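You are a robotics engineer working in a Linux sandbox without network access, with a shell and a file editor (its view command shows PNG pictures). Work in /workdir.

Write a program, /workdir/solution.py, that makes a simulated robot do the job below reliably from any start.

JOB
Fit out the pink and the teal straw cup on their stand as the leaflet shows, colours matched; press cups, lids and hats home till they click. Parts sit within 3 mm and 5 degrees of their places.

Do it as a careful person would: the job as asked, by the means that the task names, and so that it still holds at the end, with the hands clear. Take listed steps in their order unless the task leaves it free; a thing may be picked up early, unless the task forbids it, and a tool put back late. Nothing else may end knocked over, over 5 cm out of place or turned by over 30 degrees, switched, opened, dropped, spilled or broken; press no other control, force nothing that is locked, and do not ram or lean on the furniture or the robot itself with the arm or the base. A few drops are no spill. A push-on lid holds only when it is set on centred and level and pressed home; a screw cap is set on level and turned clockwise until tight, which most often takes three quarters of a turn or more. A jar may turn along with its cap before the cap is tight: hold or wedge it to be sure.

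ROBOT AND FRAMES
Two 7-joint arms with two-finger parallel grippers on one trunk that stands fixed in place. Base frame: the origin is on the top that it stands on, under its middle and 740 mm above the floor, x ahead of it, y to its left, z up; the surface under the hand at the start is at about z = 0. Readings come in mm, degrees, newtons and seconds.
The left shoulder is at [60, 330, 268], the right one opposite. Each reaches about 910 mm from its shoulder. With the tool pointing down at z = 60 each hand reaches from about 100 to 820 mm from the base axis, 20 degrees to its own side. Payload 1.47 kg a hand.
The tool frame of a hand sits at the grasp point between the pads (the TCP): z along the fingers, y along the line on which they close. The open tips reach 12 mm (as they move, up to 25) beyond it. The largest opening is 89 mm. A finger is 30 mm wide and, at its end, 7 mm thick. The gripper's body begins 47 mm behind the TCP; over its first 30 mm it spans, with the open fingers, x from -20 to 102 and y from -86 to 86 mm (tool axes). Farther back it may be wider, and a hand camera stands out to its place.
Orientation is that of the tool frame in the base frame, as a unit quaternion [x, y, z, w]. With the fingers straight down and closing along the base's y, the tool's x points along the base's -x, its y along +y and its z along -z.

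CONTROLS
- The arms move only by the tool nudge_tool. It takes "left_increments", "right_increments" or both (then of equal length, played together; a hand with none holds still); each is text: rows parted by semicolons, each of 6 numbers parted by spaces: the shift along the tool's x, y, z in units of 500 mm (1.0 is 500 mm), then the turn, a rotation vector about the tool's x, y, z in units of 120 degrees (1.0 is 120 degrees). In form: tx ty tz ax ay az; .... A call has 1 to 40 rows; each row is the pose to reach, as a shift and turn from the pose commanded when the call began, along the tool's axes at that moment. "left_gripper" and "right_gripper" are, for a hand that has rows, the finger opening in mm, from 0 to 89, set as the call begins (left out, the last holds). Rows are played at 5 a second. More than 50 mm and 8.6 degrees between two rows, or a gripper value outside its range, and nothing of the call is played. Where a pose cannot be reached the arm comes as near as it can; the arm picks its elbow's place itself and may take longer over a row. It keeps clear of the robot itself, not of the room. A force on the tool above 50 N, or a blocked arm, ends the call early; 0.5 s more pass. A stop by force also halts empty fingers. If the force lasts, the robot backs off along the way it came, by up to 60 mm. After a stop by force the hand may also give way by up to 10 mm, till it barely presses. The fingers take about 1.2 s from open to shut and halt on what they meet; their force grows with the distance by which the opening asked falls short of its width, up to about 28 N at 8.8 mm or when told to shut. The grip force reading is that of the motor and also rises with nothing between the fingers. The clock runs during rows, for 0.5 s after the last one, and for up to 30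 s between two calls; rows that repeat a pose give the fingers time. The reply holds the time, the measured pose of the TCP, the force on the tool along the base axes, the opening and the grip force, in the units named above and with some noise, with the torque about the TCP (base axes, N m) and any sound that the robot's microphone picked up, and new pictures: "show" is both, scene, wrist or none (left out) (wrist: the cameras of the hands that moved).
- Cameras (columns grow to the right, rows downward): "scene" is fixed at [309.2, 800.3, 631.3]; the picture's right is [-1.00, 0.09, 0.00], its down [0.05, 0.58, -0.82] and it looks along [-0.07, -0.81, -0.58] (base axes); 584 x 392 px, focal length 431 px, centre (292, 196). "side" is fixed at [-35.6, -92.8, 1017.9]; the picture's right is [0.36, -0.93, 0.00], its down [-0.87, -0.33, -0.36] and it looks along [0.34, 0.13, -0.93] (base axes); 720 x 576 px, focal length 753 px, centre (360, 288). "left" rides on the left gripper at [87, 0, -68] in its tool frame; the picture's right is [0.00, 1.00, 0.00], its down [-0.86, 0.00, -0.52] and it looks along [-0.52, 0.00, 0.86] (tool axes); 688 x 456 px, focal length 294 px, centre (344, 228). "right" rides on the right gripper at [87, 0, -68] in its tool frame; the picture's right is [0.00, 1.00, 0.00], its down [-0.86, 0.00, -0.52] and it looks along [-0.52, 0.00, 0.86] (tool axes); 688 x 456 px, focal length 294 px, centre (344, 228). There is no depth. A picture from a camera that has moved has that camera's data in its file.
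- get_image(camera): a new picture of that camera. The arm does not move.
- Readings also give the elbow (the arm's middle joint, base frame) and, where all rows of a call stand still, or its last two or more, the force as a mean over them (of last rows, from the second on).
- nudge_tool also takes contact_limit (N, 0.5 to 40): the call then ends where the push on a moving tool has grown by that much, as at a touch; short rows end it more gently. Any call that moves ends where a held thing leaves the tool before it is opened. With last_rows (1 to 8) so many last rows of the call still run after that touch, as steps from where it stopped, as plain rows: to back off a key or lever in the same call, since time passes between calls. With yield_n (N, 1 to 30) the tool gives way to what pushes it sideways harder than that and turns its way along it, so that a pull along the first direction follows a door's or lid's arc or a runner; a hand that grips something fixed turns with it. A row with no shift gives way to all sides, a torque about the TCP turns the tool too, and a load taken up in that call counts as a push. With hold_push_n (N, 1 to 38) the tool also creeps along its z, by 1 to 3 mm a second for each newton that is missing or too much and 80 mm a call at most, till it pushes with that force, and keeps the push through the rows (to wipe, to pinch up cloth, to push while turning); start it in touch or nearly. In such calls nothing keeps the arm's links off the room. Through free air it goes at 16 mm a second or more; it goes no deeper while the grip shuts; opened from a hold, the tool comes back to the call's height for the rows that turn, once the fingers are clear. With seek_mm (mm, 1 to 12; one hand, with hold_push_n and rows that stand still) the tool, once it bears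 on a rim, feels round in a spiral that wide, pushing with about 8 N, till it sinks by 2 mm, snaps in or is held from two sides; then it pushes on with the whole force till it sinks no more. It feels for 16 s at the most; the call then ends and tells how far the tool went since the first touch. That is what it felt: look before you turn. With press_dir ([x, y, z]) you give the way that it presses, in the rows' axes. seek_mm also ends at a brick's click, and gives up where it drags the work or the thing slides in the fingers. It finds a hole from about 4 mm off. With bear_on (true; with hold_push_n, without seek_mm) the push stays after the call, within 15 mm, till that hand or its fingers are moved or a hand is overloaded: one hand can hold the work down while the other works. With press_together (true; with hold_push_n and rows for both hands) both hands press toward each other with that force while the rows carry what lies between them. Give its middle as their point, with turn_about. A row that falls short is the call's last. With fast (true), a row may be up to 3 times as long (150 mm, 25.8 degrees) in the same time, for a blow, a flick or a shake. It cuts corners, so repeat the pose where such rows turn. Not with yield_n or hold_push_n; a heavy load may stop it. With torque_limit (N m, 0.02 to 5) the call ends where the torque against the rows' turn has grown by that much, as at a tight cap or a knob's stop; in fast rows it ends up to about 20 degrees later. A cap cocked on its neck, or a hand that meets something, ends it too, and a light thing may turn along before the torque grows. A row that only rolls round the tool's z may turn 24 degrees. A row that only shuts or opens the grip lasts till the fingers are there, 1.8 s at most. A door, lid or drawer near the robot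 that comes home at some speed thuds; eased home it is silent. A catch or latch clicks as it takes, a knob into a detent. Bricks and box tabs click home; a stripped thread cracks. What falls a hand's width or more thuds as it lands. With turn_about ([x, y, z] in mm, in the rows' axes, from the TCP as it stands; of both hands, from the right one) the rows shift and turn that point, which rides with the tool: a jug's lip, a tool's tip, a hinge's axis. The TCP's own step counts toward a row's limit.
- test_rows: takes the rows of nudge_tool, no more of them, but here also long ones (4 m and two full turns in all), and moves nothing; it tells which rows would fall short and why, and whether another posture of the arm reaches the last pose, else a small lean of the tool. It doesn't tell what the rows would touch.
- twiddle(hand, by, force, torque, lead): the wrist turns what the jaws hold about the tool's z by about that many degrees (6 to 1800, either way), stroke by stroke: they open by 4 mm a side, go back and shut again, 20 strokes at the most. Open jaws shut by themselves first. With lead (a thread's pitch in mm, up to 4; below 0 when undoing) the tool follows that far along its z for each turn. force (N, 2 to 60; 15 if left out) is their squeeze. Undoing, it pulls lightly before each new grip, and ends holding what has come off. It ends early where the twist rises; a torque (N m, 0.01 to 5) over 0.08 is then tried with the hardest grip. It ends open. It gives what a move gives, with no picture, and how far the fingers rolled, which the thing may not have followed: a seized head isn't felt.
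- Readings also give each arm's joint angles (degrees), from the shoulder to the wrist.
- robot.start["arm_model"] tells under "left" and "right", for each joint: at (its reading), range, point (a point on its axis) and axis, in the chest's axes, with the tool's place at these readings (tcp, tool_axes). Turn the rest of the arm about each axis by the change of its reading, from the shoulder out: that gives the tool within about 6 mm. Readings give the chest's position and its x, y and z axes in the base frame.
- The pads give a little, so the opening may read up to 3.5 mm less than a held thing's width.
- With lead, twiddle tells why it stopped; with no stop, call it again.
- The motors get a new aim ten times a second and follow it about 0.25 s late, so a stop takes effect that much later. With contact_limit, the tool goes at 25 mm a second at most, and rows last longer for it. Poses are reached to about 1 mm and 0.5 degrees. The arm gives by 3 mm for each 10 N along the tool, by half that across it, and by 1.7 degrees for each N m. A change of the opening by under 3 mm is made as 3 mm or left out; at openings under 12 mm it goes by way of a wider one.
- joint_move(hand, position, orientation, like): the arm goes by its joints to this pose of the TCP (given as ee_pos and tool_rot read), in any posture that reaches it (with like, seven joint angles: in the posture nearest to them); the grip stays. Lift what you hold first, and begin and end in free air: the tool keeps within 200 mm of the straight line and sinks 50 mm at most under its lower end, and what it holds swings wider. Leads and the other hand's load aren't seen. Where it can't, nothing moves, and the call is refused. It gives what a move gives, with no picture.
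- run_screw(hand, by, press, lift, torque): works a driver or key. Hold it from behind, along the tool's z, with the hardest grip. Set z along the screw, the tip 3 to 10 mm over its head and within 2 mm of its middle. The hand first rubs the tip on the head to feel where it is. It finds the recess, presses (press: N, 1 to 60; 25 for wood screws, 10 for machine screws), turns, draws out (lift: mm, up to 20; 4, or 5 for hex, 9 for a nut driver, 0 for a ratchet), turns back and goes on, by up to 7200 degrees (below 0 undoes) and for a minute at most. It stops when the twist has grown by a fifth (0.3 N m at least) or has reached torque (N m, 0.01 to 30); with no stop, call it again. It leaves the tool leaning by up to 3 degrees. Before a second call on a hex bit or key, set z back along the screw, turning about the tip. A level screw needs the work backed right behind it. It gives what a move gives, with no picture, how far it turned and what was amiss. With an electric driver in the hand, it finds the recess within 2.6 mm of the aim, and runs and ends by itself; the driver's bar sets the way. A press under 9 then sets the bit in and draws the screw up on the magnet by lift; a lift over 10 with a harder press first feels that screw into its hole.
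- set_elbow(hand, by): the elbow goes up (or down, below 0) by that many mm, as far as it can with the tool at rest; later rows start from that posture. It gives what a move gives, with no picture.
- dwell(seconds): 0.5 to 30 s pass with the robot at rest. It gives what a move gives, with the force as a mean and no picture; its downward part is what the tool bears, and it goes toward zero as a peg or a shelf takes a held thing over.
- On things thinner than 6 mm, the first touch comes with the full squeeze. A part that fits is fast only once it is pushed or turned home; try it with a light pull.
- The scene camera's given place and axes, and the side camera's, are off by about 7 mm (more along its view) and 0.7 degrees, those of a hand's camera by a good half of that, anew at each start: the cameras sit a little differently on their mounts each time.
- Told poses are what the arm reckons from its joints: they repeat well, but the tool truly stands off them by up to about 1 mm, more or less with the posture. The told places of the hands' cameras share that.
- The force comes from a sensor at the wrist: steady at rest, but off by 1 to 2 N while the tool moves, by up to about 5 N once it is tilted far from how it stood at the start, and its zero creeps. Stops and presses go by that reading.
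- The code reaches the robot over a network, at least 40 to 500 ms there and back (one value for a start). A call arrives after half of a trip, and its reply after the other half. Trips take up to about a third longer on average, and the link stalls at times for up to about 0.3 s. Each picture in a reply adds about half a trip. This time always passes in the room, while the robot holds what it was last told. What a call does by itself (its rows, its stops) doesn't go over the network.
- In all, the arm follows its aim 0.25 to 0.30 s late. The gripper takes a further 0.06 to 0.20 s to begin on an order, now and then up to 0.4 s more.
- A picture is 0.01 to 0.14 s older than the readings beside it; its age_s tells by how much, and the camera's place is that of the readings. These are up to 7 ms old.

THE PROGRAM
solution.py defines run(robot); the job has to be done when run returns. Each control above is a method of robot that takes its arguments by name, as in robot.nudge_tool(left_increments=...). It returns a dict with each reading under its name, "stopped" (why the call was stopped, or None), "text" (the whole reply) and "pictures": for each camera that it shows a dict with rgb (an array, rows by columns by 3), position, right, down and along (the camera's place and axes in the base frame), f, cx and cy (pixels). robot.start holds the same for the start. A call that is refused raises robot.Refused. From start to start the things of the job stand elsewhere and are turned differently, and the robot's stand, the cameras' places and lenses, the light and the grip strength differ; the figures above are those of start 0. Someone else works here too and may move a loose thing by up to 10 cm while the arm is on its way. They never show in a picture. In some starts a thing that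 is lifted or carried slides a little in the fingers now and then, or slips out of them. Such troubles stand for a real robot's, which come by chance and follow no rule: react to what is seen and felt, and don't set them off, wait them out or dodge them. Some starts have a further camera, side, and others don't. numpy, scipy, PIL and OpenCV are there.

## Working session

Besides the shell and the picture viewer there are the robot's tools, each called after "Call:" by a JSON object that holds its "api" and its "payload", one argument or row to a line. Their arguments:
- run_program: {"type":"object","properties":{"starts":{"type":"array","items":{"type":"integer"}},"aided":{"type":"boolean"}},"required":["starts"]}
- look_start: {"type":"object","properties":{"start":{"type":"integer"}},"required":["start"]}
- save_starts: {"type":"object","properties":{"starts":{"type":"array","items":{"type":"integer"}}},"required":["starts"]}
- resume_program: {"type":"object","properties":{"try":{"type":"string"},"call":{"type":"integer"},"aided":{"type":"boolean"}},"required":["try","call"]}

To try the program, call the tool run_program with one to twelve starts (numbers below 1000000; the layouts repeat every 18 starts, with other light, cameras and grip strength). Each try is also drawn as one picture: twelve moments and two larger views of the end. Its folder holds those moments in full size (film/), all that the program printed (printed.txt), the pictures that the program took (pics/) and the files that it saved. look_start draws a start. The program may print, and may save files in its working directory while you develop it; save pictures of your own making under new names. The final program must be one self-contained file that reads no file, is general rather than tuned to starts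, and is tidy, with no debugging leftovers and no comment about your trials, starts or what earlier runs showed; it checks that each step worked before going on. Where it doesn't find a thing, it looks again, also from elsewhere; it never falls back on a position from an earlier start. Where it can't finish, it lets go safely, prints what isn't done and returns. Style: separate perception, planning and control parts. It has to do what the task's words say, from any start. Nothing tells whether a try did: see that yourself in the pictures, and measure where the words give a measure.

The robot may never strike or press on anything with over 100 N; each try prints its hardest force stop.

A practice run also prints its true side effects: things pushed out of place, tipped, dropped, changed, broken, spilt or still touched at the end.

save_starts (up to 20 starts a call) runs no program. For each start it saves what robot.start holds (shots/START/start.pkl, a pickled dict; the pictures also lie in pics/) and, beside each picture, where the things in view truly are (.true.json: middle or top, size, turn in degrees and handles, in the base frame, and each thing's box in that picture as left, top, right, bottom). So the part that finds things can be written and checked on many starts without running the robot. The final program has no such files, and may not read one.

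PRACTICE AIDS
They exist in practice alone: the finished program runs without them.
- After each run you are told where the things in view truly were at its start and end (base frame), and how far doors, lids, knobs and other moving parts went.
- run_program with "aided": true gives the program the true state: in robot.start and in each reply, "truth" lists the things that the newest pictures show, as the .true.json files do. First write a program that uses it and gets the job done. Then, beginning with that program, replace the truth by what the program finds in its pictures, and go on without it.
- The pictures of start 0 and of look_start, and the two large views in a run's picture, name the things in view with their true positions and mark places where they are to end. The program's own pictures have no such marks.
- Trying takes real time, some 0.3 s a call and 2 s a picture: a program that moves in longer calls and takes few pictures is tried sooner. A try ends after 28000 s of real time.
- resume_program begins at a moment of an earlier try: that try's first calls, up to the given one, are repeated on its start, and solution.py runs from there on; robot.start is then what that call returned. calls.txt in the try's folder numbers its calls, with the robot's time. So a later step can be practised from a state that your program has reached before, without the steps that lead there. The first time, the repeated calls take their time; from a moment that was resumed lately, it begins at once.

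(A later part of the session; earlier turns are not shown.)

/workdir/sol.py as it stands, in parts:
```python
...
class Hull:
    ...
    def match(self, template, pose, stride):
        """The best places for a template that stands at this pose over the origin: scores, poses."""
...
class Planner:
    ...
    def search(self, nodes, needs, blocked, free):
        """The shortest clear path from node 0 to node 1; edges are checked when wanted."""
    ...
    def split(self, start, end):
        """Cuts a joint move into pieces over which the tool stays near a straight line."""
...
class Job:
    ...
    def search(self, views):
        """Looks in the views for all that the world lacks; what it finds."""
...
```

```bash
cd /workdir; awk -F'[# ]' '$2>=469 && $2<=494' runs/028_start181/replies.txt | sed 's/\["left joints allow[^]]*\]"//; s/\["right joints allow[^]]*\]"//' | cut -c1-300; echo; awk -F'[# ]' '$2>=470 && $2<=484' runs/028_start194/replies.txt | sed 's/\["left joints allow[^]]*\]"//' | cut -c1-330; grep -h 'GRASP <charm' runs/02[38]*/dev.txt | cut -d'>' -f2 | cut -c1-60 | sort | uniq -c
```

```text
#469 nudge_tool {'left_increments': '1 rows to [-2.3, -1.6, 5.1, 0.1, 0.0, 0.0]'} 817.8 [234.6, 330.5, 84.3] [-0.2, -0.1, 0.2] [0.02, -0.03, 0.0] 55.5 0.1  ]
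#470 nudge_tool {'left_increments': '9 rows to [0.0, 0.0, 40.0, -0.0, 0.0, -0.0]', 'contact_limit': 5.0} 820.3 [234.4, 330.9, 44.3] [-0.1, -0.2, 0.4] [0.05, -0.02, 0.01] 55.5 0.1  ]
#471 dwell {'seconds': 0.5} 821.5 [234.3, 330.9, 44.5] [-0.2, -0.2, 0.2] [0.04, -0.03, 0.01] 55.5 0.1  []
#472 nudge_tool {'left_increments': '2 rows to [0.0, 0.0, 0.0, 0.0, 0.0, 0.0]', 'left_gripper': 27.9} 823.2 [234.4, 330.9, 44.6] [-0.2, -0.2, 1.0] [0.03, -0.04, 0.0] 38.0 25.5  ]
#473 dwell {'seconds': 0.5} 824.3 [234.4, 330.9, 44.6] [-0.1, 0.0, 0.9] [0.03, -0.02, 0.01] 38.0 25.6  []
#474 nudge_tool {'left_increments': '11 rows to [-0.0, 0.0, -50.0, 0.0, 0.0, -0.0]', 'contact_limit': 14} 827.2 [234.4, 331.0, 94.6] [-0.1, 0.0, 0.0] [0.01, -0.02, -0.01] 38.0 25.0  ]
#475 nudge_tool {'left_increments': '3 rows to [-0.0, 0.0, -82.9, 0.0, -0.0, -0.0]'} 828.7 [234.7, 330.8, 177.9] [-0.3, -0.1, -0.3] [0.03, -0.04, -0.01] 38.0 25.6  ]
#477 joint_move {'hand': 'left'} 830.5 [463.6, 224.8, 232.0] [-0.6, 0.2, -0.1] [-0.02, -0.07, -0.02] 38.0 25.6 [-46.9, -28.6, 41.8, 143.5, -115.0, -29.0, 48.5]  []
#479 joint_move {'hand': 'left'} 832.0 [537.9, 192.2, 286.9] [-0.1, 1.2, -0.4] [-0.08, -0.02, -0.15] 38.0 25.4 [-42.3, -24.9, 44.6, 139.2, -95.2, -13.1, 47.8]  []
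#480 joint_move {'hand': 'left'} 833.4 [579.0, 177.4, 328.0] [-0.6, 1.5, 0.3] [-0.1, 0.03, -0.2] 38.0 25.5 [-37.4, -21.4, 47.2, 135.1, -75.5, 2.8, 46.8]  []
#481 joint_move {'hand': 'left'} 836.3 [395.5, 31.5, 240.7] [-0.3, 0.0, -0.1] [0.02, -0.03, 0.0] 38.0 25.3 [-16.4, -8.0, 55.6, 119.7, 7.2, 64.9, 40.5]  []
#482 dwell {'seconds': 0.5} 837.4 [395.8, 31.8, 240.5] [-0.3, 0.0, 0.0] [0.02, -0.03, 0.0] 38.0 25.3  []
#483 get_image {'camera': 'left'}  
#484 nudge_tool {'right_increments': '2 rows to [0.0, 0.0, 0.0, 0.0, 0.0, 0.0]', 'right_gripper': 89.0} 843.7 [364.5, -310.8, 296.9] [1.2, -0.7, -0.7] [0.06, 0.21, -0.1] 88.8 0.2  ]
#485 joint_move {'hand': 'right'} 846.8 [427.3, -81.4, 290.8] [0.7, -0.4, -0.9] [0.13, 0.11, 0.04] 88.8 0.0 [-54.9, -23.3, 61.1, 121.5, 56.4, 85.7, 64.6]  []
#486 dwell {'seconds': 0.5} 847.9 [427.0, -81.2, 290.6] [0.7, -0.5, -1.1] [0.15, 0.11, 0.05] 88.8 0.0  []
#487 get_image {'camera': 'left'}  
#488 dwell {'seconds': 0.5} 849.2 [427.0, -81.2, 290.6] [0.7, -0.4, -1.2] [0.15, 0.11, 0.04] 88.8 0.0  []
#489 get_image {'camera': 'right'}  
#490 nudge_tool {'left_increments': '2 rows to [-2.9, -0.5, 13.9, 0.0, 0.4, -0.2]'} 860.6 [392.9, 32.0, 226.9] [-0.2, 0.0, 0.0] [0.0, -0.03, 0.0] 38.0 25.5  ]
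#491 dwell {'seconds': 0.5} 861.7 [393.1, 32.0, 227.2] [-0.4, 0.0, 0.0] [0.01, -0.05, 0.0] 38.0 25.5  []
#492 nudge_tool {'left_increments': '16 rows to [-0.2, 0.0, 61.0, -0.0, -0.0, 0.0]', 'contact_limit': 4.0} 864.4 [393.1, 31.7, 185.5] [-0.1, 0.0, -0.2] [0.0, -0.01, 0.0] 27.5 0.0 STOP stopped in row 12 (left hand): the held thing left the tool; the commanded pose is now the measured one , 'stopped i
#493 dwell {'seconds': 0.5} 865.5 [393.1, 31.7, 185.6] [0.0, 0.2, -0.1] [-0.02, 0.01, 0.0] 27.5 0.0  []
#494 joint_move {'hand': 'left'} 873.3 [539.0, 36.5, 335.3] [-0.1, 0.6, -0.1] [-0.05, -0.02, -0.07] 27.5 0.1 [-20.6, -17.0, 50.7, 134.1, -14.1, 7.5, 96.9]  []

#470 nudge_tool {'left_increments': '1 rows to [-0.8, 0.1, 4.5, 0.0, -0.1, 0.1]'} 946.3 [202.3, 220.8, 84.8] [0.2, -0.1, 0.3] [0.02, 0.01, 0.0] 55.7 0.1  ]
#471 nudge_tool {'left_increments': '8 rows to [0.0, 0.0, 40.0, 0.0, 0.0, 0.0]', 'contact_limit': 5.0} 948.7 [202.8, 221.4, 45.0] [0.1, 0.0, 0.3] [0.01, 0.02, 0.0] 55.7 0.0  ]
#472 dwell {'seconds': 0.5} 949.9 [202.7, 221.3, 45.0] [0.1, 0.0, 0.4] [0.01, 0.01, 0.0] 55.7 0.1  []
#473 nudge_tool {'left_increments': '2 rows to [0.0, 0.0, 0.0, 0.0, 0.0, 0.0]', 'left_gripper': 27.9} 951.6 [202.9, 221.2, 45.0] [0.2, -0.2, 0.2] [0.04, 0.03, 0.0] 38.0 25.7  ]
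#474 dwell {'seconds': 0.5} 952.9 [202.9, 221.2, 45.0] [0.2, -0.3, 0.3] [0.06, 0.03, 0.0] 38.0 25.8  []
#475 nudge_tool {'left_increments': '10 rows to [0.0, 0.0, -50.0, 0.0, 0.0, 0.0]', 'contact_limit': 14} 955.6 [202.1, 221.7, 95.2] [0.3, -0.1, 0.0] [0.02, 0.03, 0.0] 38.0 25.2  ]
#476 nudge_tool {'left_increments': '3 rows to [0.0, 0.0, -83.0, 0.0, 0.0, 0.0]'} 957.0 [202.4, 221.8, 178.2] [0.2, 0.2, 0.1] [-0.01, 0.03, 0.01] 38.0 25.4  ]
#478 joint_move {'hand': 'left'} 959.1 [342.5, 19.7, 231.4] [0.4, 0.0, -0.3] [-0.01, 0.03, -0.04] 38.0 26.4 [-13.0, -27.3, 41.3, 143.0, -115.8, -28.3, 32.2]  []
#480 joint_move {'hand': 'left'} 960.7 [402.4, -32.4, 287.6] [0.7, 0.2, 0.1] [-0.02, 0.05, -0.06] 38.0 25.6 [-12.5, -24.7, 45.1, 138.9, -95.4, -13.6, 32.8]  []
#481 joint_move {'hand': 'left'} 962.1 [447.1, -49.8, 327.8] [0.6, 0.0, -0.4] [0.0, 0.01, -0.02] 38.0 25.9 [-9.4, -20.9, 47.1, 134.8, -75.7, 2.4, 33.1]  []
#482 joint_move {'hand': 'left'} 964.5 [412.4, -33.9, 277.8] [0.0, -0.9, -0.8] [0.06, 0.06, 0.04] 27.6 0.1 [-2.2, 4.2, 57.6, 108.2, -24.2, 68.2, 30.1] STOP stopped (left hand): the held thing left the tool; the commanded pose is now the measured one ['heard: thud', 'stopped (left hand): the held thing left the tool; the commande
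#483 dwell {'seconds': 0.5} 965.8 [413.7, -33.7, 278.6] [0.3, 0.0, 0.1] [0.0, 0.04, 0.01] 27.6 0.0  ['heard: thud']
#484 nudge_tool {'right_increments': '2 rows to [0.0, 0.0, 0.0, 0.0, 0.0, 0.0]', 'right_gripper': 89.0} 967.6 [357.5, -301.8, 296.7] [0.9, -0.4, -0.1] [0.02, 0.08, -0.09] 88.7 0.1  ["right joints allow a turn about the tool's z of: [30.0, -330.0]", 'heard: thud']
      1   cost 10.1 w37.9 open56 lean 0/0 grip [0.0, 0.0, 27.0] cpu 
      1   cost 10.1 w37.9 open56 lean 8/8 grip [0.5, -0.0, 25.0] cpu
      1   cost 12.6 w41.8 open60 lean 30/30 grip [13.0, 0.0, 24.1] c
      1   cost 12.7 w41.8 open60 lean 30/30 grip [13.0, 0.0, 24.1] c
      1   cost 12.9 w41.8 open60 lean 30/30 grip [13.0, 0.0, 24.1] c
      2   cost 6.8 w37.9 open56 lean 0/0 grip [0.0, -0.0, 27.0] cpu 
      1   cost 8.2 w37.9 open56 lean 8/8 grip [0.5, -0.0, 25.0] cpu 
      1   cost 8.3 w37.9 open56 lean 0/0 grip [0.0, -0.0, 27.0] cpu 
      1   cost 8.3 w37.9 open56 lean 8/8 grip [-0.5, 0.0, 25.0] cpu 
      1   cost 8.5 w37.9 open56 lean 0/0 grip [0.0, -0.0, 27.0] cpu 
      1   cost 8.5 w37.9 open56 lean 0/0 grip [0.0, 0.0, 27.0] cpu 2
      1   cost 8.5 w37.9 open56 lean 8/8 grip [0.5, -0.0, 25.0] cpu 
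      2   cost 8.6 w37.9 open56 lean 0/0 grip [0.0, -0.0, 27.0] cpu 
      1   cost 8.6 w37.9 open56 lean 8/8 grip [-0.5, -0.0, 25.0] cpu
      1   cost 8.7 w37.9 open56 lean 8/8 grip [0.5, -0.0, 25.0] cpu 
      1   cost 8.9 w37.9 open56 lean 8/8 grip [-0.5, -0.0, 25.0] cpu
      1   cost 8.9 w37.9 open56 lean 8/8 grip [0.5, -0.0, 25.0] cpu 
      1   cost 9.0 w37.9 open56 lean 8/8 grip [-0.5, 0.0, 25.0] cpu 
      2   cost 9.0 w37.9 open56 lean 8/8 grip [0.5, -0.0, 25.0] cpu 
      1   cost 9.1 w37.9 open56 lean 8/8 grip [-0.5, 0.0, 25.0] cpu 
      1   cost 9.2 w37.9 open56 lean 8/8 grip [-0.5, -0.0, 25.0] cpu
      1   cost 9.3 w37.9 open56 lean 8/8 grip [-0.5, -0.0, 25.0] cpu
      1   cost 9.3 w37.9 open56 lean 8/8 grip [0.5, -0.0, 25.0] cpu 
      1   cost 9.4 w37.9 open56 lean 0/0 grip [0.0, -0.0, 27.0] cpu 
      3   cost 9.5 w37.9 open56 lean 0/0 grip [0.0, -0.0, 27.0] cpu 
      1   cost 9.7 w37.9 open50 lean 8/8 grip [0.5, -0.0, 27.0] cpu 
      1   cost 9.7 w37.9 open56 lean 8/8 grip [-0.5, 0.0, 25.0] cpu 
      2   cost 9.8 w37.9 open56 lean 0/0 grip [0.0, -0.0, 27.0] cpu 
      1   cost 9.8 w37.9 open56 lean 8/8 grip [-0.5, -0.0, 25.0] cpu
```

```bash
cd /workdir; cat > slides.py <<'E'
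import glob,re,sys,numpy as np
for d in sorted(sum([glob.glob(f'runs/{p}_start*') for p in sys.argv[1:]],[])):
    part=None; out=[]
    for l in open(d+'/dev.txt'):
        m=re.search(r'GRASP <(\w+) .*lean (\S+) grip',l)
        if m: part=m[1]+'/'+m[2]
        m=re.match(r'#(\d+) held (\[.*?\]) (\S+)',l)
        if m:
            t=np.array(eval(m[2]))
            if np.linalg.norm(t[:3])>2.6 or np.linalg.norm(t[3:])>3.5: out.append(f'#{m[1]} {part} {t.round(0).astype(int).tolist()} {m[3]}')
        if 'slipped' in l or 'left the tool' in l: out.append(f'{l.split()[0]} {part} DROP')
    print(d[5:],len(out)); [print('    ',o) for o in out]
E
python slides.py 018 023 028
```

```text
Traceback (most recent call last):
  File "/workdir/slides.py", line 4, in <module>
    for l in open(d+'/dev.txt'):
             ~~~~^^^^^^^^^^^^^^
FileNotFoundError: [Errno 2] No such file or directory: 'runs/018_start126/dev.txt'
```

```bash
cd /workdir; sed -i 's/^    part=None; out=\[\]/    part=None; out=[]\n    if not glob.glob(d+"\/dev.txt"): continue/' slides.py; python slides.py 016 018 023 028
```

```text
016_start108 4
     #478 strawp/0/0 [-1, 2, -5, -2, -1, 0] [0.67/81]
     #486 strawp/0/0 [1, -2, 6, 1, 1, 0] [0.75/180]
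     #524 strawt/0/0 [1, 0, -12, 0, 0, 0] [0.58/87]
     #531 strawt/0/0 [-4, -1, 14, 0, 1, 0] [0.52/187]
016_start109 5
     #166 cupt/0/0 DROP
     #372 lidp/8/8 [-2, 3, 5, -1, -1, 0] [0.59/147]
     #552 strawp/0/0 [1, 1, -7, -2, -1, 0] [0.73/84]
     #560 strawp/0/0 [1, -3, 9, 1, 1, 0] [0.77/189]
     #647 charm/8/8 [0, 0, 1, -3, -3, 0] [0.50/284]
016_start110 2
     #460 strawt/0/0 [-4, 0, -7, 0, 3, 0] [0.56/87]
     #467 strawt/0/0 [-3, 0, 8, 0, -3, 0] [0.59/190]
016_start113 3
     #469 strawp/0/0 [-2, 2, -7, 0, -1, 0] [0.63/80]
     #477 strawp/0/0 [2, -2, 8, 0, 1, 0] [0.74/189]
     #517 strawt/0/0 [-1, 0, 3, 0, 0, 0] [0.47/186]
016_start114 2
     #414 strawt/0/0 [2, 0, -6, 0, 2, 0] [0.59/87]
     #421 strawt/0/0 [-3, 0, 7, 0, -2, 0] [0.48/191]
016_start115 0
016_start116 4
     #361 cupp/0/0 [-2, -2, -15, -2, 1, 0] [0.38/301]
     #491 handlesp/0/0 [-4, 0, 1, 0, 4, 0] [0.60/475]
     #906 handlesp/0/0 [-6, -5, 2, -4, 6, 2] [0.58/329]
     #984 handlesp/0/0 [-2, -1, 1, -1, 2, 2] [0.60/328]
016_start122 4
     #244 handlesp/8/8 [0, 1, 0, 1, 0, -5] [0.43/335]
     #458 lidt/8/8 [2, -1, 2, 0, -1, 0] [0.49/144]
     #544 strawt/0/0 [-2, -3, -8, 1, 0, 0] [0.63/85]
     #551 strawt/0/0 [1, 3, 3, -1, 0, 0] [0.41/193]
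018_start127 4
     #584 hatp/49/60 [-1, 2, 0, 17, 13, 0] [0.66/41]
     #591 hatp/49/60 [1, -1, 1, -13, -9, 0] [0.56/135]
     #642 hatt/46/60 [-1, -3, 2, -6, 2, 0] [0.53/80]
     #648 hatt/46/60 [2, 4, -2, 3, -2, 0] [0.50/144]
018_start128 0
018_start131 4
     #380 strawp/0/0 [-1, 1, 2, 1, 1, 0] [0.74/74]
     #420 strawt/0/0 [1, 1, -6, -1, 2, 0] [0.70/78]
     #429 strawt/0/0 [-1, 0, 5, 1, -2, 0] [0.75/177]
     #599 hatt/32/75 [2, 4, 3, 0, 0, 0] [0.60/94]
018_start133 1
     #546 charm/0/0 DROP
018_start134 3
     #146 cupp/30/90 [-3, 3, 1, 0, 1, 0] [0.46/302]
     #413 strawp/0/0 [2, -2, 1, -1, -1, 0] [0.77/78]
     #618 hatt/37/75 [3, 1, 2, -1, 0, 0] [0.65/100]
018_start136 2
     #359 lidt/22/22 [0, 0, 0, -4, 0, 0] [0.37/242]
     #546 hatp/36/75 [-2, -3, 3, 0, -1, 0] [0.58/104]
018_start137 5
     #228 handlesp/0/0 [-1, 0, 1, 0, 1, 4] [0.51/342]
     #389 lidt/8/8 [-1, 3, -1, 7, 3, 0] [0.45/225]
     #426 strawp/0/0 [-2, 2, -6, -1, -2, 0] [0.74/68]
     #440 strawp/0/0 [1, 0, 4, 1, 1, 0] [0.84/171]
     #609 hatp/5/75 [3, 0, 2, -1, -1, 0] [0.37/94]
018_start139 5
     #193 cupt/0/0 [-1, -1, -19, 0, 1, 0] [0.51/312]
     #278 handlest/0/0 [-1, -1, 1, 0, 1, -5] [0.44/340]
     #351 lidt/8/8 DROP
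     #614 hatp/8/8 [3, -2, -2, -1, -1, 0] [0.45/86]
     #621 hatp/8/8 [-2, 1, 1, 1, 1, 0] [0.44/111]
018_start141 3
     #197 cupt/45/45 [3, 0, 1, 0, -2, 0] [0.58/187]
     #472 strawt/0/0 [-2, 1, -7, -1, -1, 0] [0.59/79]
     #482 strawt/0/0 [1, -2, 7, 1, 1, 0] [0.66/179]
018_start143 4
     #533 hatp/60/45 [0, -5, 0, -3, 0, 0] [0.69/56]
     #541 hatp/60/45 [-1, 4, 0, 1, 1, 0] [0.75/122]
     #582 hatt/61/45 [6, 5, 0, 2, -3, 0] [0.65/57]
     #588 hatt/61/45 [-2, -2, 0, -1, 1, 0] [0.65/113]
023_start126 1
     #422 strawt/0/0 [2, 0, 2, 0, 1, 0] [0.74/159]
023_start128 3
     #568 hatp/53/60 [-2, 2, 2, 4, 1, 0] [0.51/92]
     #574 hatp/53/60 [2, -2, -1, -2, -2, 0] [0.60/143]
     #621 hatt/1/105 [0, 0, 1, -5, -4, 0] [0.67/148]
023_start131 3
     #128 cupp/21/75 [-3, -2, 0, -1, 1, 0] [0.32/326]
     #514 charm/8/8 [0, 0, 1, -1, 3, 0] [0.40/303]
     #672 hatt/32/75 [2, 4, 4, 1, 0, 0] [0.56/112]
023_start133 5
     #75 boott/30/30 DROP
     #310 handlest/0/0 [0, 0, 1, 0, 0, -5] [0.55/341]
     #461 strawt/0/0 DROP
     #536 strawt/1/0 [-3, 3, -1, 1, 1, 0] [0.75/78]
     #702 hatt/48/60 [1, 0, -5, 3, 0, 1] [0.43/90]
023_start134 0
023_start138 3
     #300 handlest/0/0 [0, -2, 1, -1, 0, -5] [0.53/476]
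     #485 charm/8/8 [0, 0, 4, -3, 5, 0] [0.42/278]
     #532 charm/0/0 DROP
023_start139 4
     #464 charm/8/8 [0, 0, 1, 4, 2, 0] [0.53/279]
     #550 hatp/20/22 [2, 0, -2, 1, 8, 0] [0.42/86]
     #561 hatp/20/22 [-4, 0, 3, 0, -4, 0] [0.35/104]
     #566 hatp/20/22 [3, 0, -3, 0, 5, 0] [0.35/105]
023_start141 3
     #444 strawt/0/0 [2, 0, -2, 0, -1, 0] [0.60/84]
     #590 hatt/45/60 [-1, 0, -3, -1, 1, 0] [0.55/88]
     #596 hatt/45/60 [1, 1, 3, 1, 0, 0] [0.53/142]
023_start143 5
     #175 cupt/45/45 [-2, -2, 0, -2, 3, 0] [0.52/112]
     #183 cupt/45/45 [3, 2, 0, 2, -3, 0] [0.65/244]
     #530 hatp/61/45 [1, -4, 3, -2, 0, 0] [0.65/56]
     #578 hatt/61/45 [4, 6, 0, 2, -2, 0] [0.73/56]
     #584 hatt/61/45 [-2, -2, 0, -1, 1, 0] [0.67/112]
028_start181 1
     #492 charm/0/0 DROP
028_start183 0
028_start184 6
     #42 bootp/0/0 [-3, 7, 1, 26, 12, -1] [0.66/151]
     #187 cupt/45/45 [-4, -1, -2, 0, 3, 0] [0.48/86]
     #195 cupt/45/45 [6, 2, 1, 1, -4, 0] [0.58/191]
     #602 hatt/8/8 [-4, -5, -9, 16, -10, 0] [0.43/84]
     #612 hatt/8/8 [4, 7, 9, -21, 13, 0] [0.38/85]
     #617 hatt/8/8 [0, -1, -10, 31, -20, 0] [0.41/105]
028_start186 0
028_start189 1
     #193 cupp/0/0 [0, 1, 2, 0, 0, 0] [0.45/277]
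028_start190 1
     #127 cupp/33/60 [-1, -3, 1, -1, 0, 0] [0.55/190]
028_start191 1
     #584 hatt/17/90 [-2, -3, 1, 2, -1, 0] [0.55/101]
028_start194 4
     #336 lidt/8/8 [1, 2, 3, 1, -1, 0] [0.43/152]
     #406 strawt/0/0 [-2, -1, -5, 0, -3, 0] [0.43/80]
     #412 strawt/0/0 [2, 0, 6, -1, 2, 0] [0.66/177]
     #482 charm/0/0 DROP
028_start196 3
     #610 hatp/24/22 [0, 0, 4, -4, 5, 0] [0.43/68]
     #615 hatp/24/22 [0, 0, -3, 0, -1, 0] [0.43/74]
     #660 hatt/63/45 [3, 1, 1, 0, 1, 0] [0.56/62]
```

```bash
cd /workdir; awk -F'[# ]' '$2>=100 && $2<=180' runs/028_start183/dev.txt | grep -E 'cup|search|TROUBLE' | cut -c1-230; cat src/45_search.py
```

```text
#107 still <cupp [330.9, -304.7, 33.6] t88.2 h-10> <cupp [335.6, -299.5, 33.5] t86.8 h-8> [0.08/239]
#123 still <cupp [330.9, -304.7, 33.6] t88.2 h-10> <cupp [331.5, -298.2, 34.0] t90.0 h-84> [0.21/405]
#123 still <cupt [322.6, 364.2, 35.0] t90.0 h133> <cupt [322.4, 364.1, 34.9] t89.3 h132> [0.79/148]
#123 search [('cup', 6)]
#123 TROUBLE Mishap('the cup is not where it was')
#151 still <cupt [322.4, 364.1, 34.9] t89.3 h132> <cupt [323.4, 362.8, 34.8] t89.5 h133> [0.70/378]
#151 search [('cup', 6)]
#180 still <cupt [323.4, 362.8, 34.8] t89.5 h133> <cupt [323.3, 363.8, 34.5] t89.3 h133> [0.68/371]
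#180 search [('cup', 6)]

# =====================================================================================
# Perception: finding things
# =====================================================================================

LEAST_SUPPORT = 0.28


def material_maps(view):
    """For each material, how surely each pixel shows it."""
    rgb = view.rgb
    light, pale = rgb.mean(2), rgb.min(2)
    tint = rgb @ TINT / (light + 15)
    neutral = ramp((rgb.max(2) - pale) / (light + 15), 0.32, 0.18)
    ground = cv2.morphologyEx(pale, cv2.MORPH_OPEN, np.ones((19, 19), np.uint8))
    return {PINK: ramp(tint, 0.12, 0.28), TEAL: ramp(tint, -0.1, -0.24),
            WHITE: neutral * ramp((pale - ground) / (ground + 20), 0.12, 0.3),
            WOOD: ramp((rgb[..., 0] - rgb[..., 2]) / (light + 15), 0.25, 0.42)
            * ramp(np.abs(tint), 0.2, 0.1),
            STEEL: neutral * ramp(light / np.median(light), 0.75, 0.55)}


def covered(view, solids, grow=2):
    """The pixels that these solids, each given with its pose, cover."""
    mask = np.zeros(view.size[::-1], np.uint8)
    for solid, pose in solids:
        pixels, depth = view.project(apply(pose, solid.skin))
        for band in range(len(pixels) - 1):
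            corners = pixels[band:band + 2][depth[band:band + 2] > 20]
            if len(corners) > 2:
                cv2.fillConvexPoly(mask, cv2.convexHull(np.round(corners).astype(np.int32)), 1)
    return cv2.dilate(mask, np.ones((2 * grow + 1,) * 2, np.uint8)) > 0


def robot_mask(view):
    mask = np.zeros(view.size[::-1], np.uint8)
    pixels, depth = view.project(view.screens[:, :3])
    radii = (view.screens[:, 3] + 2.5) * view.focal / depth
    for pixel, radius in zip(pixels[depth > 20], radii[depth > 20]):
        cv2.circle(mask, np.round(pixel).astype(int), int(radius * 1.15), 1, -1)
    return mask > 0


class Hull:
    """For cells of the room over the table, how well the views agree on a material there.
    What the known things cover in a picture counts neither for nor against."""

    CELL = np.array([2.5, 2.5, 4.0])

    def __init__(self, views, known, low=(90, -640), high=(640, 680)):
        self.views, self.known = views, known
        self.low = np.array([*low, 2.0])
        self.counts = np.ceil((np.array([*high, 176.0]) - self.low) / self.CELL).astype(int)
        self.maps = [{material: image.astype(np.float16)
                      for material, image in material_maps(view).items()} for view in views]
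        self.volumes = {}

    def volume(self, materials):
        """The agreement from 0 to 255, indexed by z, y and x."""
        if materials not in self.volumes:
            images = [self.evidence(view, maps, materials)
                      for view, maps in zip(self.views, self.maps)]
            self.volumes[materials] = np.zeros(self.counts[::-1], np.uint8)
            for level, sheet in enumerate(self.volumes[materials]):
                sums = sum(self.laid_out(*pair, level) for pair in zip(self.views, images))
                share, witnesses = sums[..., 0] / (sums[..., 1] + 1e-3), sums[..., 1]
                sheet[:] = 255 * share ** 2 * ramp(witnesses, -0.6, min(len(images), 2.5))
        return self.volumes[materials]

    def evidence(self, view, maps, materials):
        """Two layers: where a view shows one of the materials, and where it could show one."""
        solids = [(solid, thing.pose) for thing in self.known for solid in thing.shape.solids
                  if not (thing.name == 'board' or thing.name == 'stand'
                          and solid.materials[0] == WHITE and materials != (WHITE,))]
        clear = ~(robot_mask(view) | covered(view, solids))
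        shown = np.max([maps[each] for each in materials], 0)
        return np.dstack([shown * clear, clear]).astype(np.float32)

    def laid_out(self, view, image, level):
        camera = view.camera
        plane = np.array([X * self.CELL[0], Y * self.CELL[1],
                          self.low + Z * level * self.CELL[2] - camera[:3, 3]]).T
        lens = np.array([[view.focal, 0, view.centre[0]], [0, view.focal, view.centre[1]], Z])
        mapping = lens @ camera[:3, :3].T @ plane
        sheet = cv2.warpPerspective(image, mapping, self.counts[:2],
                                    flags=cv2.INTER_LINEAR | cv2.WARP_INVERSE_MAP)
        depth = mapping[2, 0] * np.arange(self.counts[0]) + mapping[2, 2]
        return sheet * (depth + mapping[2, 1] * np.arange(self.counts[1])[:, None] > 40)[..., None]

    def match(self, template, pose, stride):
        """The best places for a template that stands at this pose over the origin: scores, poses."""
        steps = np.array([1, self.counts[0], self.counts[0] * self.counts[1]])
        cells = [np.round((apply(pose, points) - Z * self.low[2]) / self.CELL).astype(int)
                 for _, _, points in template]
        for part in cells:
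            part[:, 2] = np.clip(part[:, 2], 0, self.counts[2] - 1)
        volume = self.volume(template[0][0])
        places = []
        for x, y, z in cells[0][:3]:
            rows, columns = np.nonzero(volume[z] > 25)
            places.append((columns - x) // stride * stride + (rows - y) // stride * stride * steps[1])
        places = np.unique(np.concatenate(places))
        scores = sum(weight / 255 * self.volume(materials).take(places[:, None] + part @ steps,
                                                                mode='clip').mean(1)
                     for (materials, weight, _), part in zip(template, cells))
        found = []
        spots = np.c_[places % steps[1], places // steps[1], 0 * places] * self.CELL + self.low * [1, 1, 0]
        while len(found) < 3 and len(places) and scores.max() > 0.08:
            best = scores.argmax()
            found.append((scores[best], moved(pose, spots[best])))
            scores[np.linalg.norm(spots - spots[best], axis=1) < 15] = 0
        return found


@lru_cache(maxsize=None)
def template_of(kind, tilt, colour):
    """Sets of points in and beside a thing at rest: (materials, weight, points) for each."""
    shape, lean = kind.shape, turn(X, tilt)
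    random = np.random.default_rng(0)
    near = shape.edges.point[random.integers(len(shape.edges.point), size=15000)]
    points = np.vstack([random.uniform(shape.low - 8, shape.high + 8, (15000, 3)),
                        near + random.normal(0, 3, near.shape)])
    points = points[np.sort(np.unique(np.floor(points / 1.5), axis=0, return_index=True)[1])]
    points = random.permutation(points)
    distances = shape.distance(points)
    inside, beside = points[distances < -0.3], points[(distances > 3) & (distances < 7)]
    shadow = cKDTree(apply(lean, points[distances < 0])[:, :2])
    standing = apply(lean, beside)
    beside = beside[(shadow.query(standing[:, :2])[0] > 3.5)
                    & (standing[:, 2] > np.median(apply(lean, inside)[:, 2]) - 3)][:60]
    made = shape.edges.materials[cKDTree(shape.edges.point).query(inside)[1], 0]
    if kind.name == 'stand':
        within = points[(distances > 3) & (np.hypot(np.abs(points[:, 0]) - SEAT_OFFSETS[TEAL], points[:, 1]) < 26)
                        & (np.abs(points[:, 2] - 21) < 4)]
        return ([((each,), 0.5, inside[made == each][:40]) for each in (PINK, TEAL)]
                + [((PINK, TEAL), -1.0, within[:40])])
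    if kind.name == 'board':
        rim = inside[(np.abs(inside[:, :2]).max(1) > 108) & (inside[:, 2] < BOARD_TOP)]
        outside = random.uniform(-140, 140, (600, 3)) * [1, 1, 0] + Z * BOARD_TOP
        return [((WOOD,), 1.0, rim[:70]),
                ((WOOD,), -1.0, outside[np.abs(outside).max(1) > 128][:70])]
    if kind.name == 'charm':
        return [((WHITE,), 1.0, inside[:60]), ((WHITE,), -0.7, beside)]
    if kind.name == 'cup' and tilt == 0:
        mouth = points[(np.hypot(*points.T[:2]) < 22) & (np.abs(points[:, 2] - 112) < 4)]
        around = points[(np.abs(np.hypot(*points.T[:2]) - 30) < 2) & (points[:, 2] > 108)]
        return [((colour,), 0.4, mouth[:30] * [0.5, 0.5, 1] - Z * random.uniform(25, 70, (30, 1))),
                ((STEEL, WHITE), 1.0, mouth[:50]), ((STEEL, WHITE), -0.7, around[:50])]
    if kind.name == 'cup':
        return [((colour,), 1.0, inside[inside[:, 2] < 95][:80] * [0.85, 0.85, 1]),
                ((colour,), -0.7, beside), ((colour,), -0.3, inside[inside[:, 2] > 100][:20])]
    if kind.name == 'hat':
        return [((colour,), 0.6, inside[(made == PAINT) & (inside[:, 2] > 8)][:40]),
                ((colour, WHITE, STEEL), 0.5, inside[:50]), ((WHITE,), 0.6, inside[made == WHITE][:40]),
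                ((colour, WHITE), -1.0, beside)]
    return [((colour,), 1.0, inside[made == PAINT][:70]), ((colour,), -1.0, beside)]


def rest_poses(kind, tilt, height):
    """The poses over the origin at which a thing rests with this tilt."""
    lean = turn(X, tilt)
    points = apply(lean, kind.shape.edges.point)
    middle = (points.min(0) + points.max(0)) / 2
    period = 360 if tilt % 180 else kind.period
    step = np.clip(np.degrees(5.0 / np.abs(points - middle)[:, :2].max()), 3, 20)
    count = max(1, int(np.ceil(period / step)))
    return (turn(Z, np.arange(count) * period / count)
            @ shift(-middle[0], -middle[1], height - points[:, 2].min()) @ lean)


def views_of(point, views, count):
    """The nearest views that show a point."""
    showing = [view for view in views if view.inside(view.project(point[None])[0], 10)[0]]
    return sorted(showing, key=lambda view: np.linalg.norm(view.camera[:3, 3] - point))[:count]


def likely_poses(kind, colour, hull, tilt, height, count):
    """The poses at one kind of rest that agree best with the hull, unlike one another."""
    template = template_of(kind, tilt, colour)
    stride = 2 if kind.name in ('board', 'cup') else 1
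    matches = sorted((match for pose in rest_poses(kind, tilt, height)
                      for match in hull.match(template, pose, stride)), key=lambda match: -match[0])
    chosen, middle = [], [kind.shape.middle]
    for score, pose in matches:
        alike = sum(np.linalg.norm(apply(other, middle) - apply(pose, middle)) < 15
                    and degrees_between(other[:3, 2], pose[:3, 2]) < 30 for other in chosen)
        if alike < (3 if kind.name == 'charm' else 1) and score > 0.5 * matches[0][0]:
            chosen.append(pose)
        if len(chosen) == count:
            break
    return chosen


def reversals(thing):
    """If a part lies on its side, the motion that turns its coloured body end for end."""
    edges = thing.shape.edges
    heights = edges.point[np.isin(edges.materials, (PAINT, GLITTER)).any(1), 2]
    if abs(thing.pose[2, 2]) > 0.2 or not len(heights):
        return []
    centre = apply(thing.pose, [Z * (heights.min() + heights.max()) / 2])[0]
    return [shift(*centre) @ turn(Z, 180) @ shift(*-centre)]


def candidates(kind, colour, hull):
    """Things of a kind whose edges the pictures bear out: a list of (merit, thing)."""
    offers = []
    for tilt, height in kind.rests:
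        for pose in likely_poses(kind, colour, hull, tilt, height, 9 if kind.name == 'charm' else 3):
            thing = Thing(kind.name, kind.shape, pose, colour)
            views = views_of(thing.middle, hull.views, 5)
            if not views:
                continue
            lean = 1 if (kind.name, tilt) == ('straw', 0) else 5
            found = fit_widely(belief(thing, 4, 2, lean, 10, pivot=kind.shape.middle),
                               reversals(thing), views, hull.known)
            if found.support > LEAST_SUPPORT and found.count > 25:
                upside_down = 0.85 if tilt == 180 else 1.0
                offers.append((upside_down * found.support * (found.count / len(views)) ** 0.3, thing))
    return offers


def recognise(wanted, hull):
    """Finds things, given as (name, colour), that might be taken for one another."""
    offers = [(merit, want, thing) for want in set(wanted)
              for merit, thing in candidates(KINDS[want[0]], want[1], hull)]
    found, wanted = [], list(wanted)
    for _, want, thing in sorted(offers, key=lambda offer: -offer[0]):
        if want in wanted and not any(
                overlap(thing, other) for other in found + hull.known):
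            found.append(thing)
            wanted.remove(want)
    return found


def overlap(first, second):
    """Whether two things run too far into each other for both to be where they seem."""
    depths = second.distance(apply(first.pose, first.shape.surface(4.0)))
    same_place = np.linalg.norm(first.middle - second.middle) < 14
    return np.mean(depths < -3) > 0.15 or same_place or (
        second.name not in ('board', 'stand') and np.mean(depths < 1.5) > 0.3)


def find_leaflet(views):
    """The leaflet is the leaning sheet whose outline has the pale side within."""
    pale = [np.where(robot_mask(view), np.nan, np.log(view.rgb.min(2) + 10)) for view in views]

    def brighter_within(poses, points, inward):
        steps = []
        for view, image in zip(views, pale):
            outside, inside = (cv2.remap(image, view.project(apply(poses, points + side * inward))[0]
                                         .astype(np.float32), None, cv2.INTER_LINEAR,
                                         borderValue=np.nan) for side in (-4.0, 3.0))
            paper = inside > np.nanmedian(image) - 0.1
            steps.append(np.clip(inside - outside, -0.1, 0.2 * paper))
        return (np.nansum(steps, 0) / (np.isfinite(steps).sum(0) + 0.5)).sum(1)

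    foot = np.linspace((0, -205, 0), (0, 205, 0), 24)
    sides = [np.linspace((10, y, 0), (290, y, 0), 16) for y in (-210, 210)]
    poses = np.array([shift(x, y) @ lean for lean in turn(Z, np.arange(-24, 25)) @ turn(Y, -LEAFLET_LEAN)
                      for x in range(390, 620, 3) for y in range(-300, 301, 100)])
    poses = poses[np.argsort(-brighter_within(poses, foot, X))[:60]]
    poses = np.vstack([poses @ shift(y=aside) for aside in range(-90, 91, 4)])
    scores = (brighter_within(poses, foot, X) + brighter_within(poses, sides[0], Y)
              + brighter_within(poses, sides[1], -Y))
    leaflet = Thing('leaflet', LEAFLET, poses[scores.argmax()])
    return leaflet if scores.max() > 2.5 else None


def calibrate_on_fingers(view):
    """Finds where a hand's camera sits from how it sees that hand's open fingers."""
    own = copy(view)
    own.screens = view.screens[:0]
    tips = Thing('fingers', OPEN_FINGER_TIPS, view.tool)
    contour = contour_of(tips, own, [tips])
    offsets = np.array(list(product(np.arange(-12, 12.1, 1.2), np.arange(-12, 12.1, 1.2),
                                    range(-15, 22, 3))))
    points = apply(view.tool, contour.points) - (offsets @ view.camera[:3, :3].T)[:, None]
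    pixels = view.project(points)[0].astype(np.float32)
    light = np.minimum(cv2.GaussianBlur(view.rgb.max(2), (0, 0), 1.5), 100)
    outside, inside = (cv2.remap(light, pixels + side * contour.across.astype(np.float32), None,
                                 cv2.INTER_LINEAR, borderMode=cv2.BORDER_REPLICATE)
                       for side in (-3, 3))
    view.lens.error = view.lens.error @ shift(*offsets[(outside - inside).mean(1).argmax()])
    held_fast = replace(belief(tips, 0.05, 0.1, 0.05, 0.05), views=[own])
    fit([held_fast], [], (), (5, 4, 3, 2, 2), [view.lens])
    return held_fast


def calibrate(things, views, finger_beliefs):
    """Fits the things and the lenses together. Stand and boards lie flat on the table."""
    beliefs = [belief(thing, 3, 1.5, 1 if thing.name == 'straw' else 4, 5) for thing in things]
    for each, thing in zip(beliefs, things):
        each.views = views_of(thing.middle, views, 8)
        if thing.name in ('stand', 'board'):
            each.pose = shift(*thing.pose[:2, 3]) @ turn(Z, heading(thing.pose))
            each.firmness = belief(thing, 5, 0.4, 0.05, 3).firmness
    fit(beliefs + finger_beliefs, views, (), (7, 5, 3.5, 2.5, 1.5, 1.5),
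        list(dict.fromkeys(view.lens for view in views)))


def seat_board(board, things):
    """Gives a board the model of its side, turned so that its straw and charm are on their holders."""
    def misfit(option):
        holders = apply(option.pose, [solid.centre for solid in option.shape.solids[2:]])
        return sum(min([60.0] + [np.linalg.norm((thing.middle - holder)[:2])
                                 for thing in things if thing.name == name])
                   for name, holder in zip(('straw', 'charm'), holders)) + abs(heading(option.pose)) / 20

    options = [Thing('board', shape, board.pose @ quarter, colour)
               for colour, shape in BOARDS.items() for quarter in turn(Z, np.arange(4) * 90)]
    return min(options, key=misfit)


def seat_straw(straw, boards):
    """A straw is hard to place from above; one that stands by a holder stands in it."""
    for board in boards:
        holder = board.pose @ shift(*board.shape.solids[2].centre[:2], BOARD_TOP)
        if np.linalg.norm(straw.middle - apply(holder, [STRAW.middle])[0]) < 20:
            straw.pose = holder


SEARCH_ROUNDS = [('board',), ('cup', 'handles', 'boot', 'lid'), ('straw', 'hat', 'charm')]


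def find_parts(wanted, views, known):
    """Looks for the wanted (name, colour) pairs, the large things first."""
    found = []
    for names in SEARCH_ROUNDS:
        in_round = [want for want in wanted if want[0] in names]
        if in_round:
            found += recognise(in_round, Hull(views, known + found))
    return found


def find_stand(views, known):
    """Each view is tried alone, since the lenses are not yet known well enough to pair them."""
    offers = [offer for view in views
              for offer in candidates(KINDS['stand'], None, Hull([view], known))]
    return max(offers, key=lambda offer: offer[0])[1] if offers else None
```

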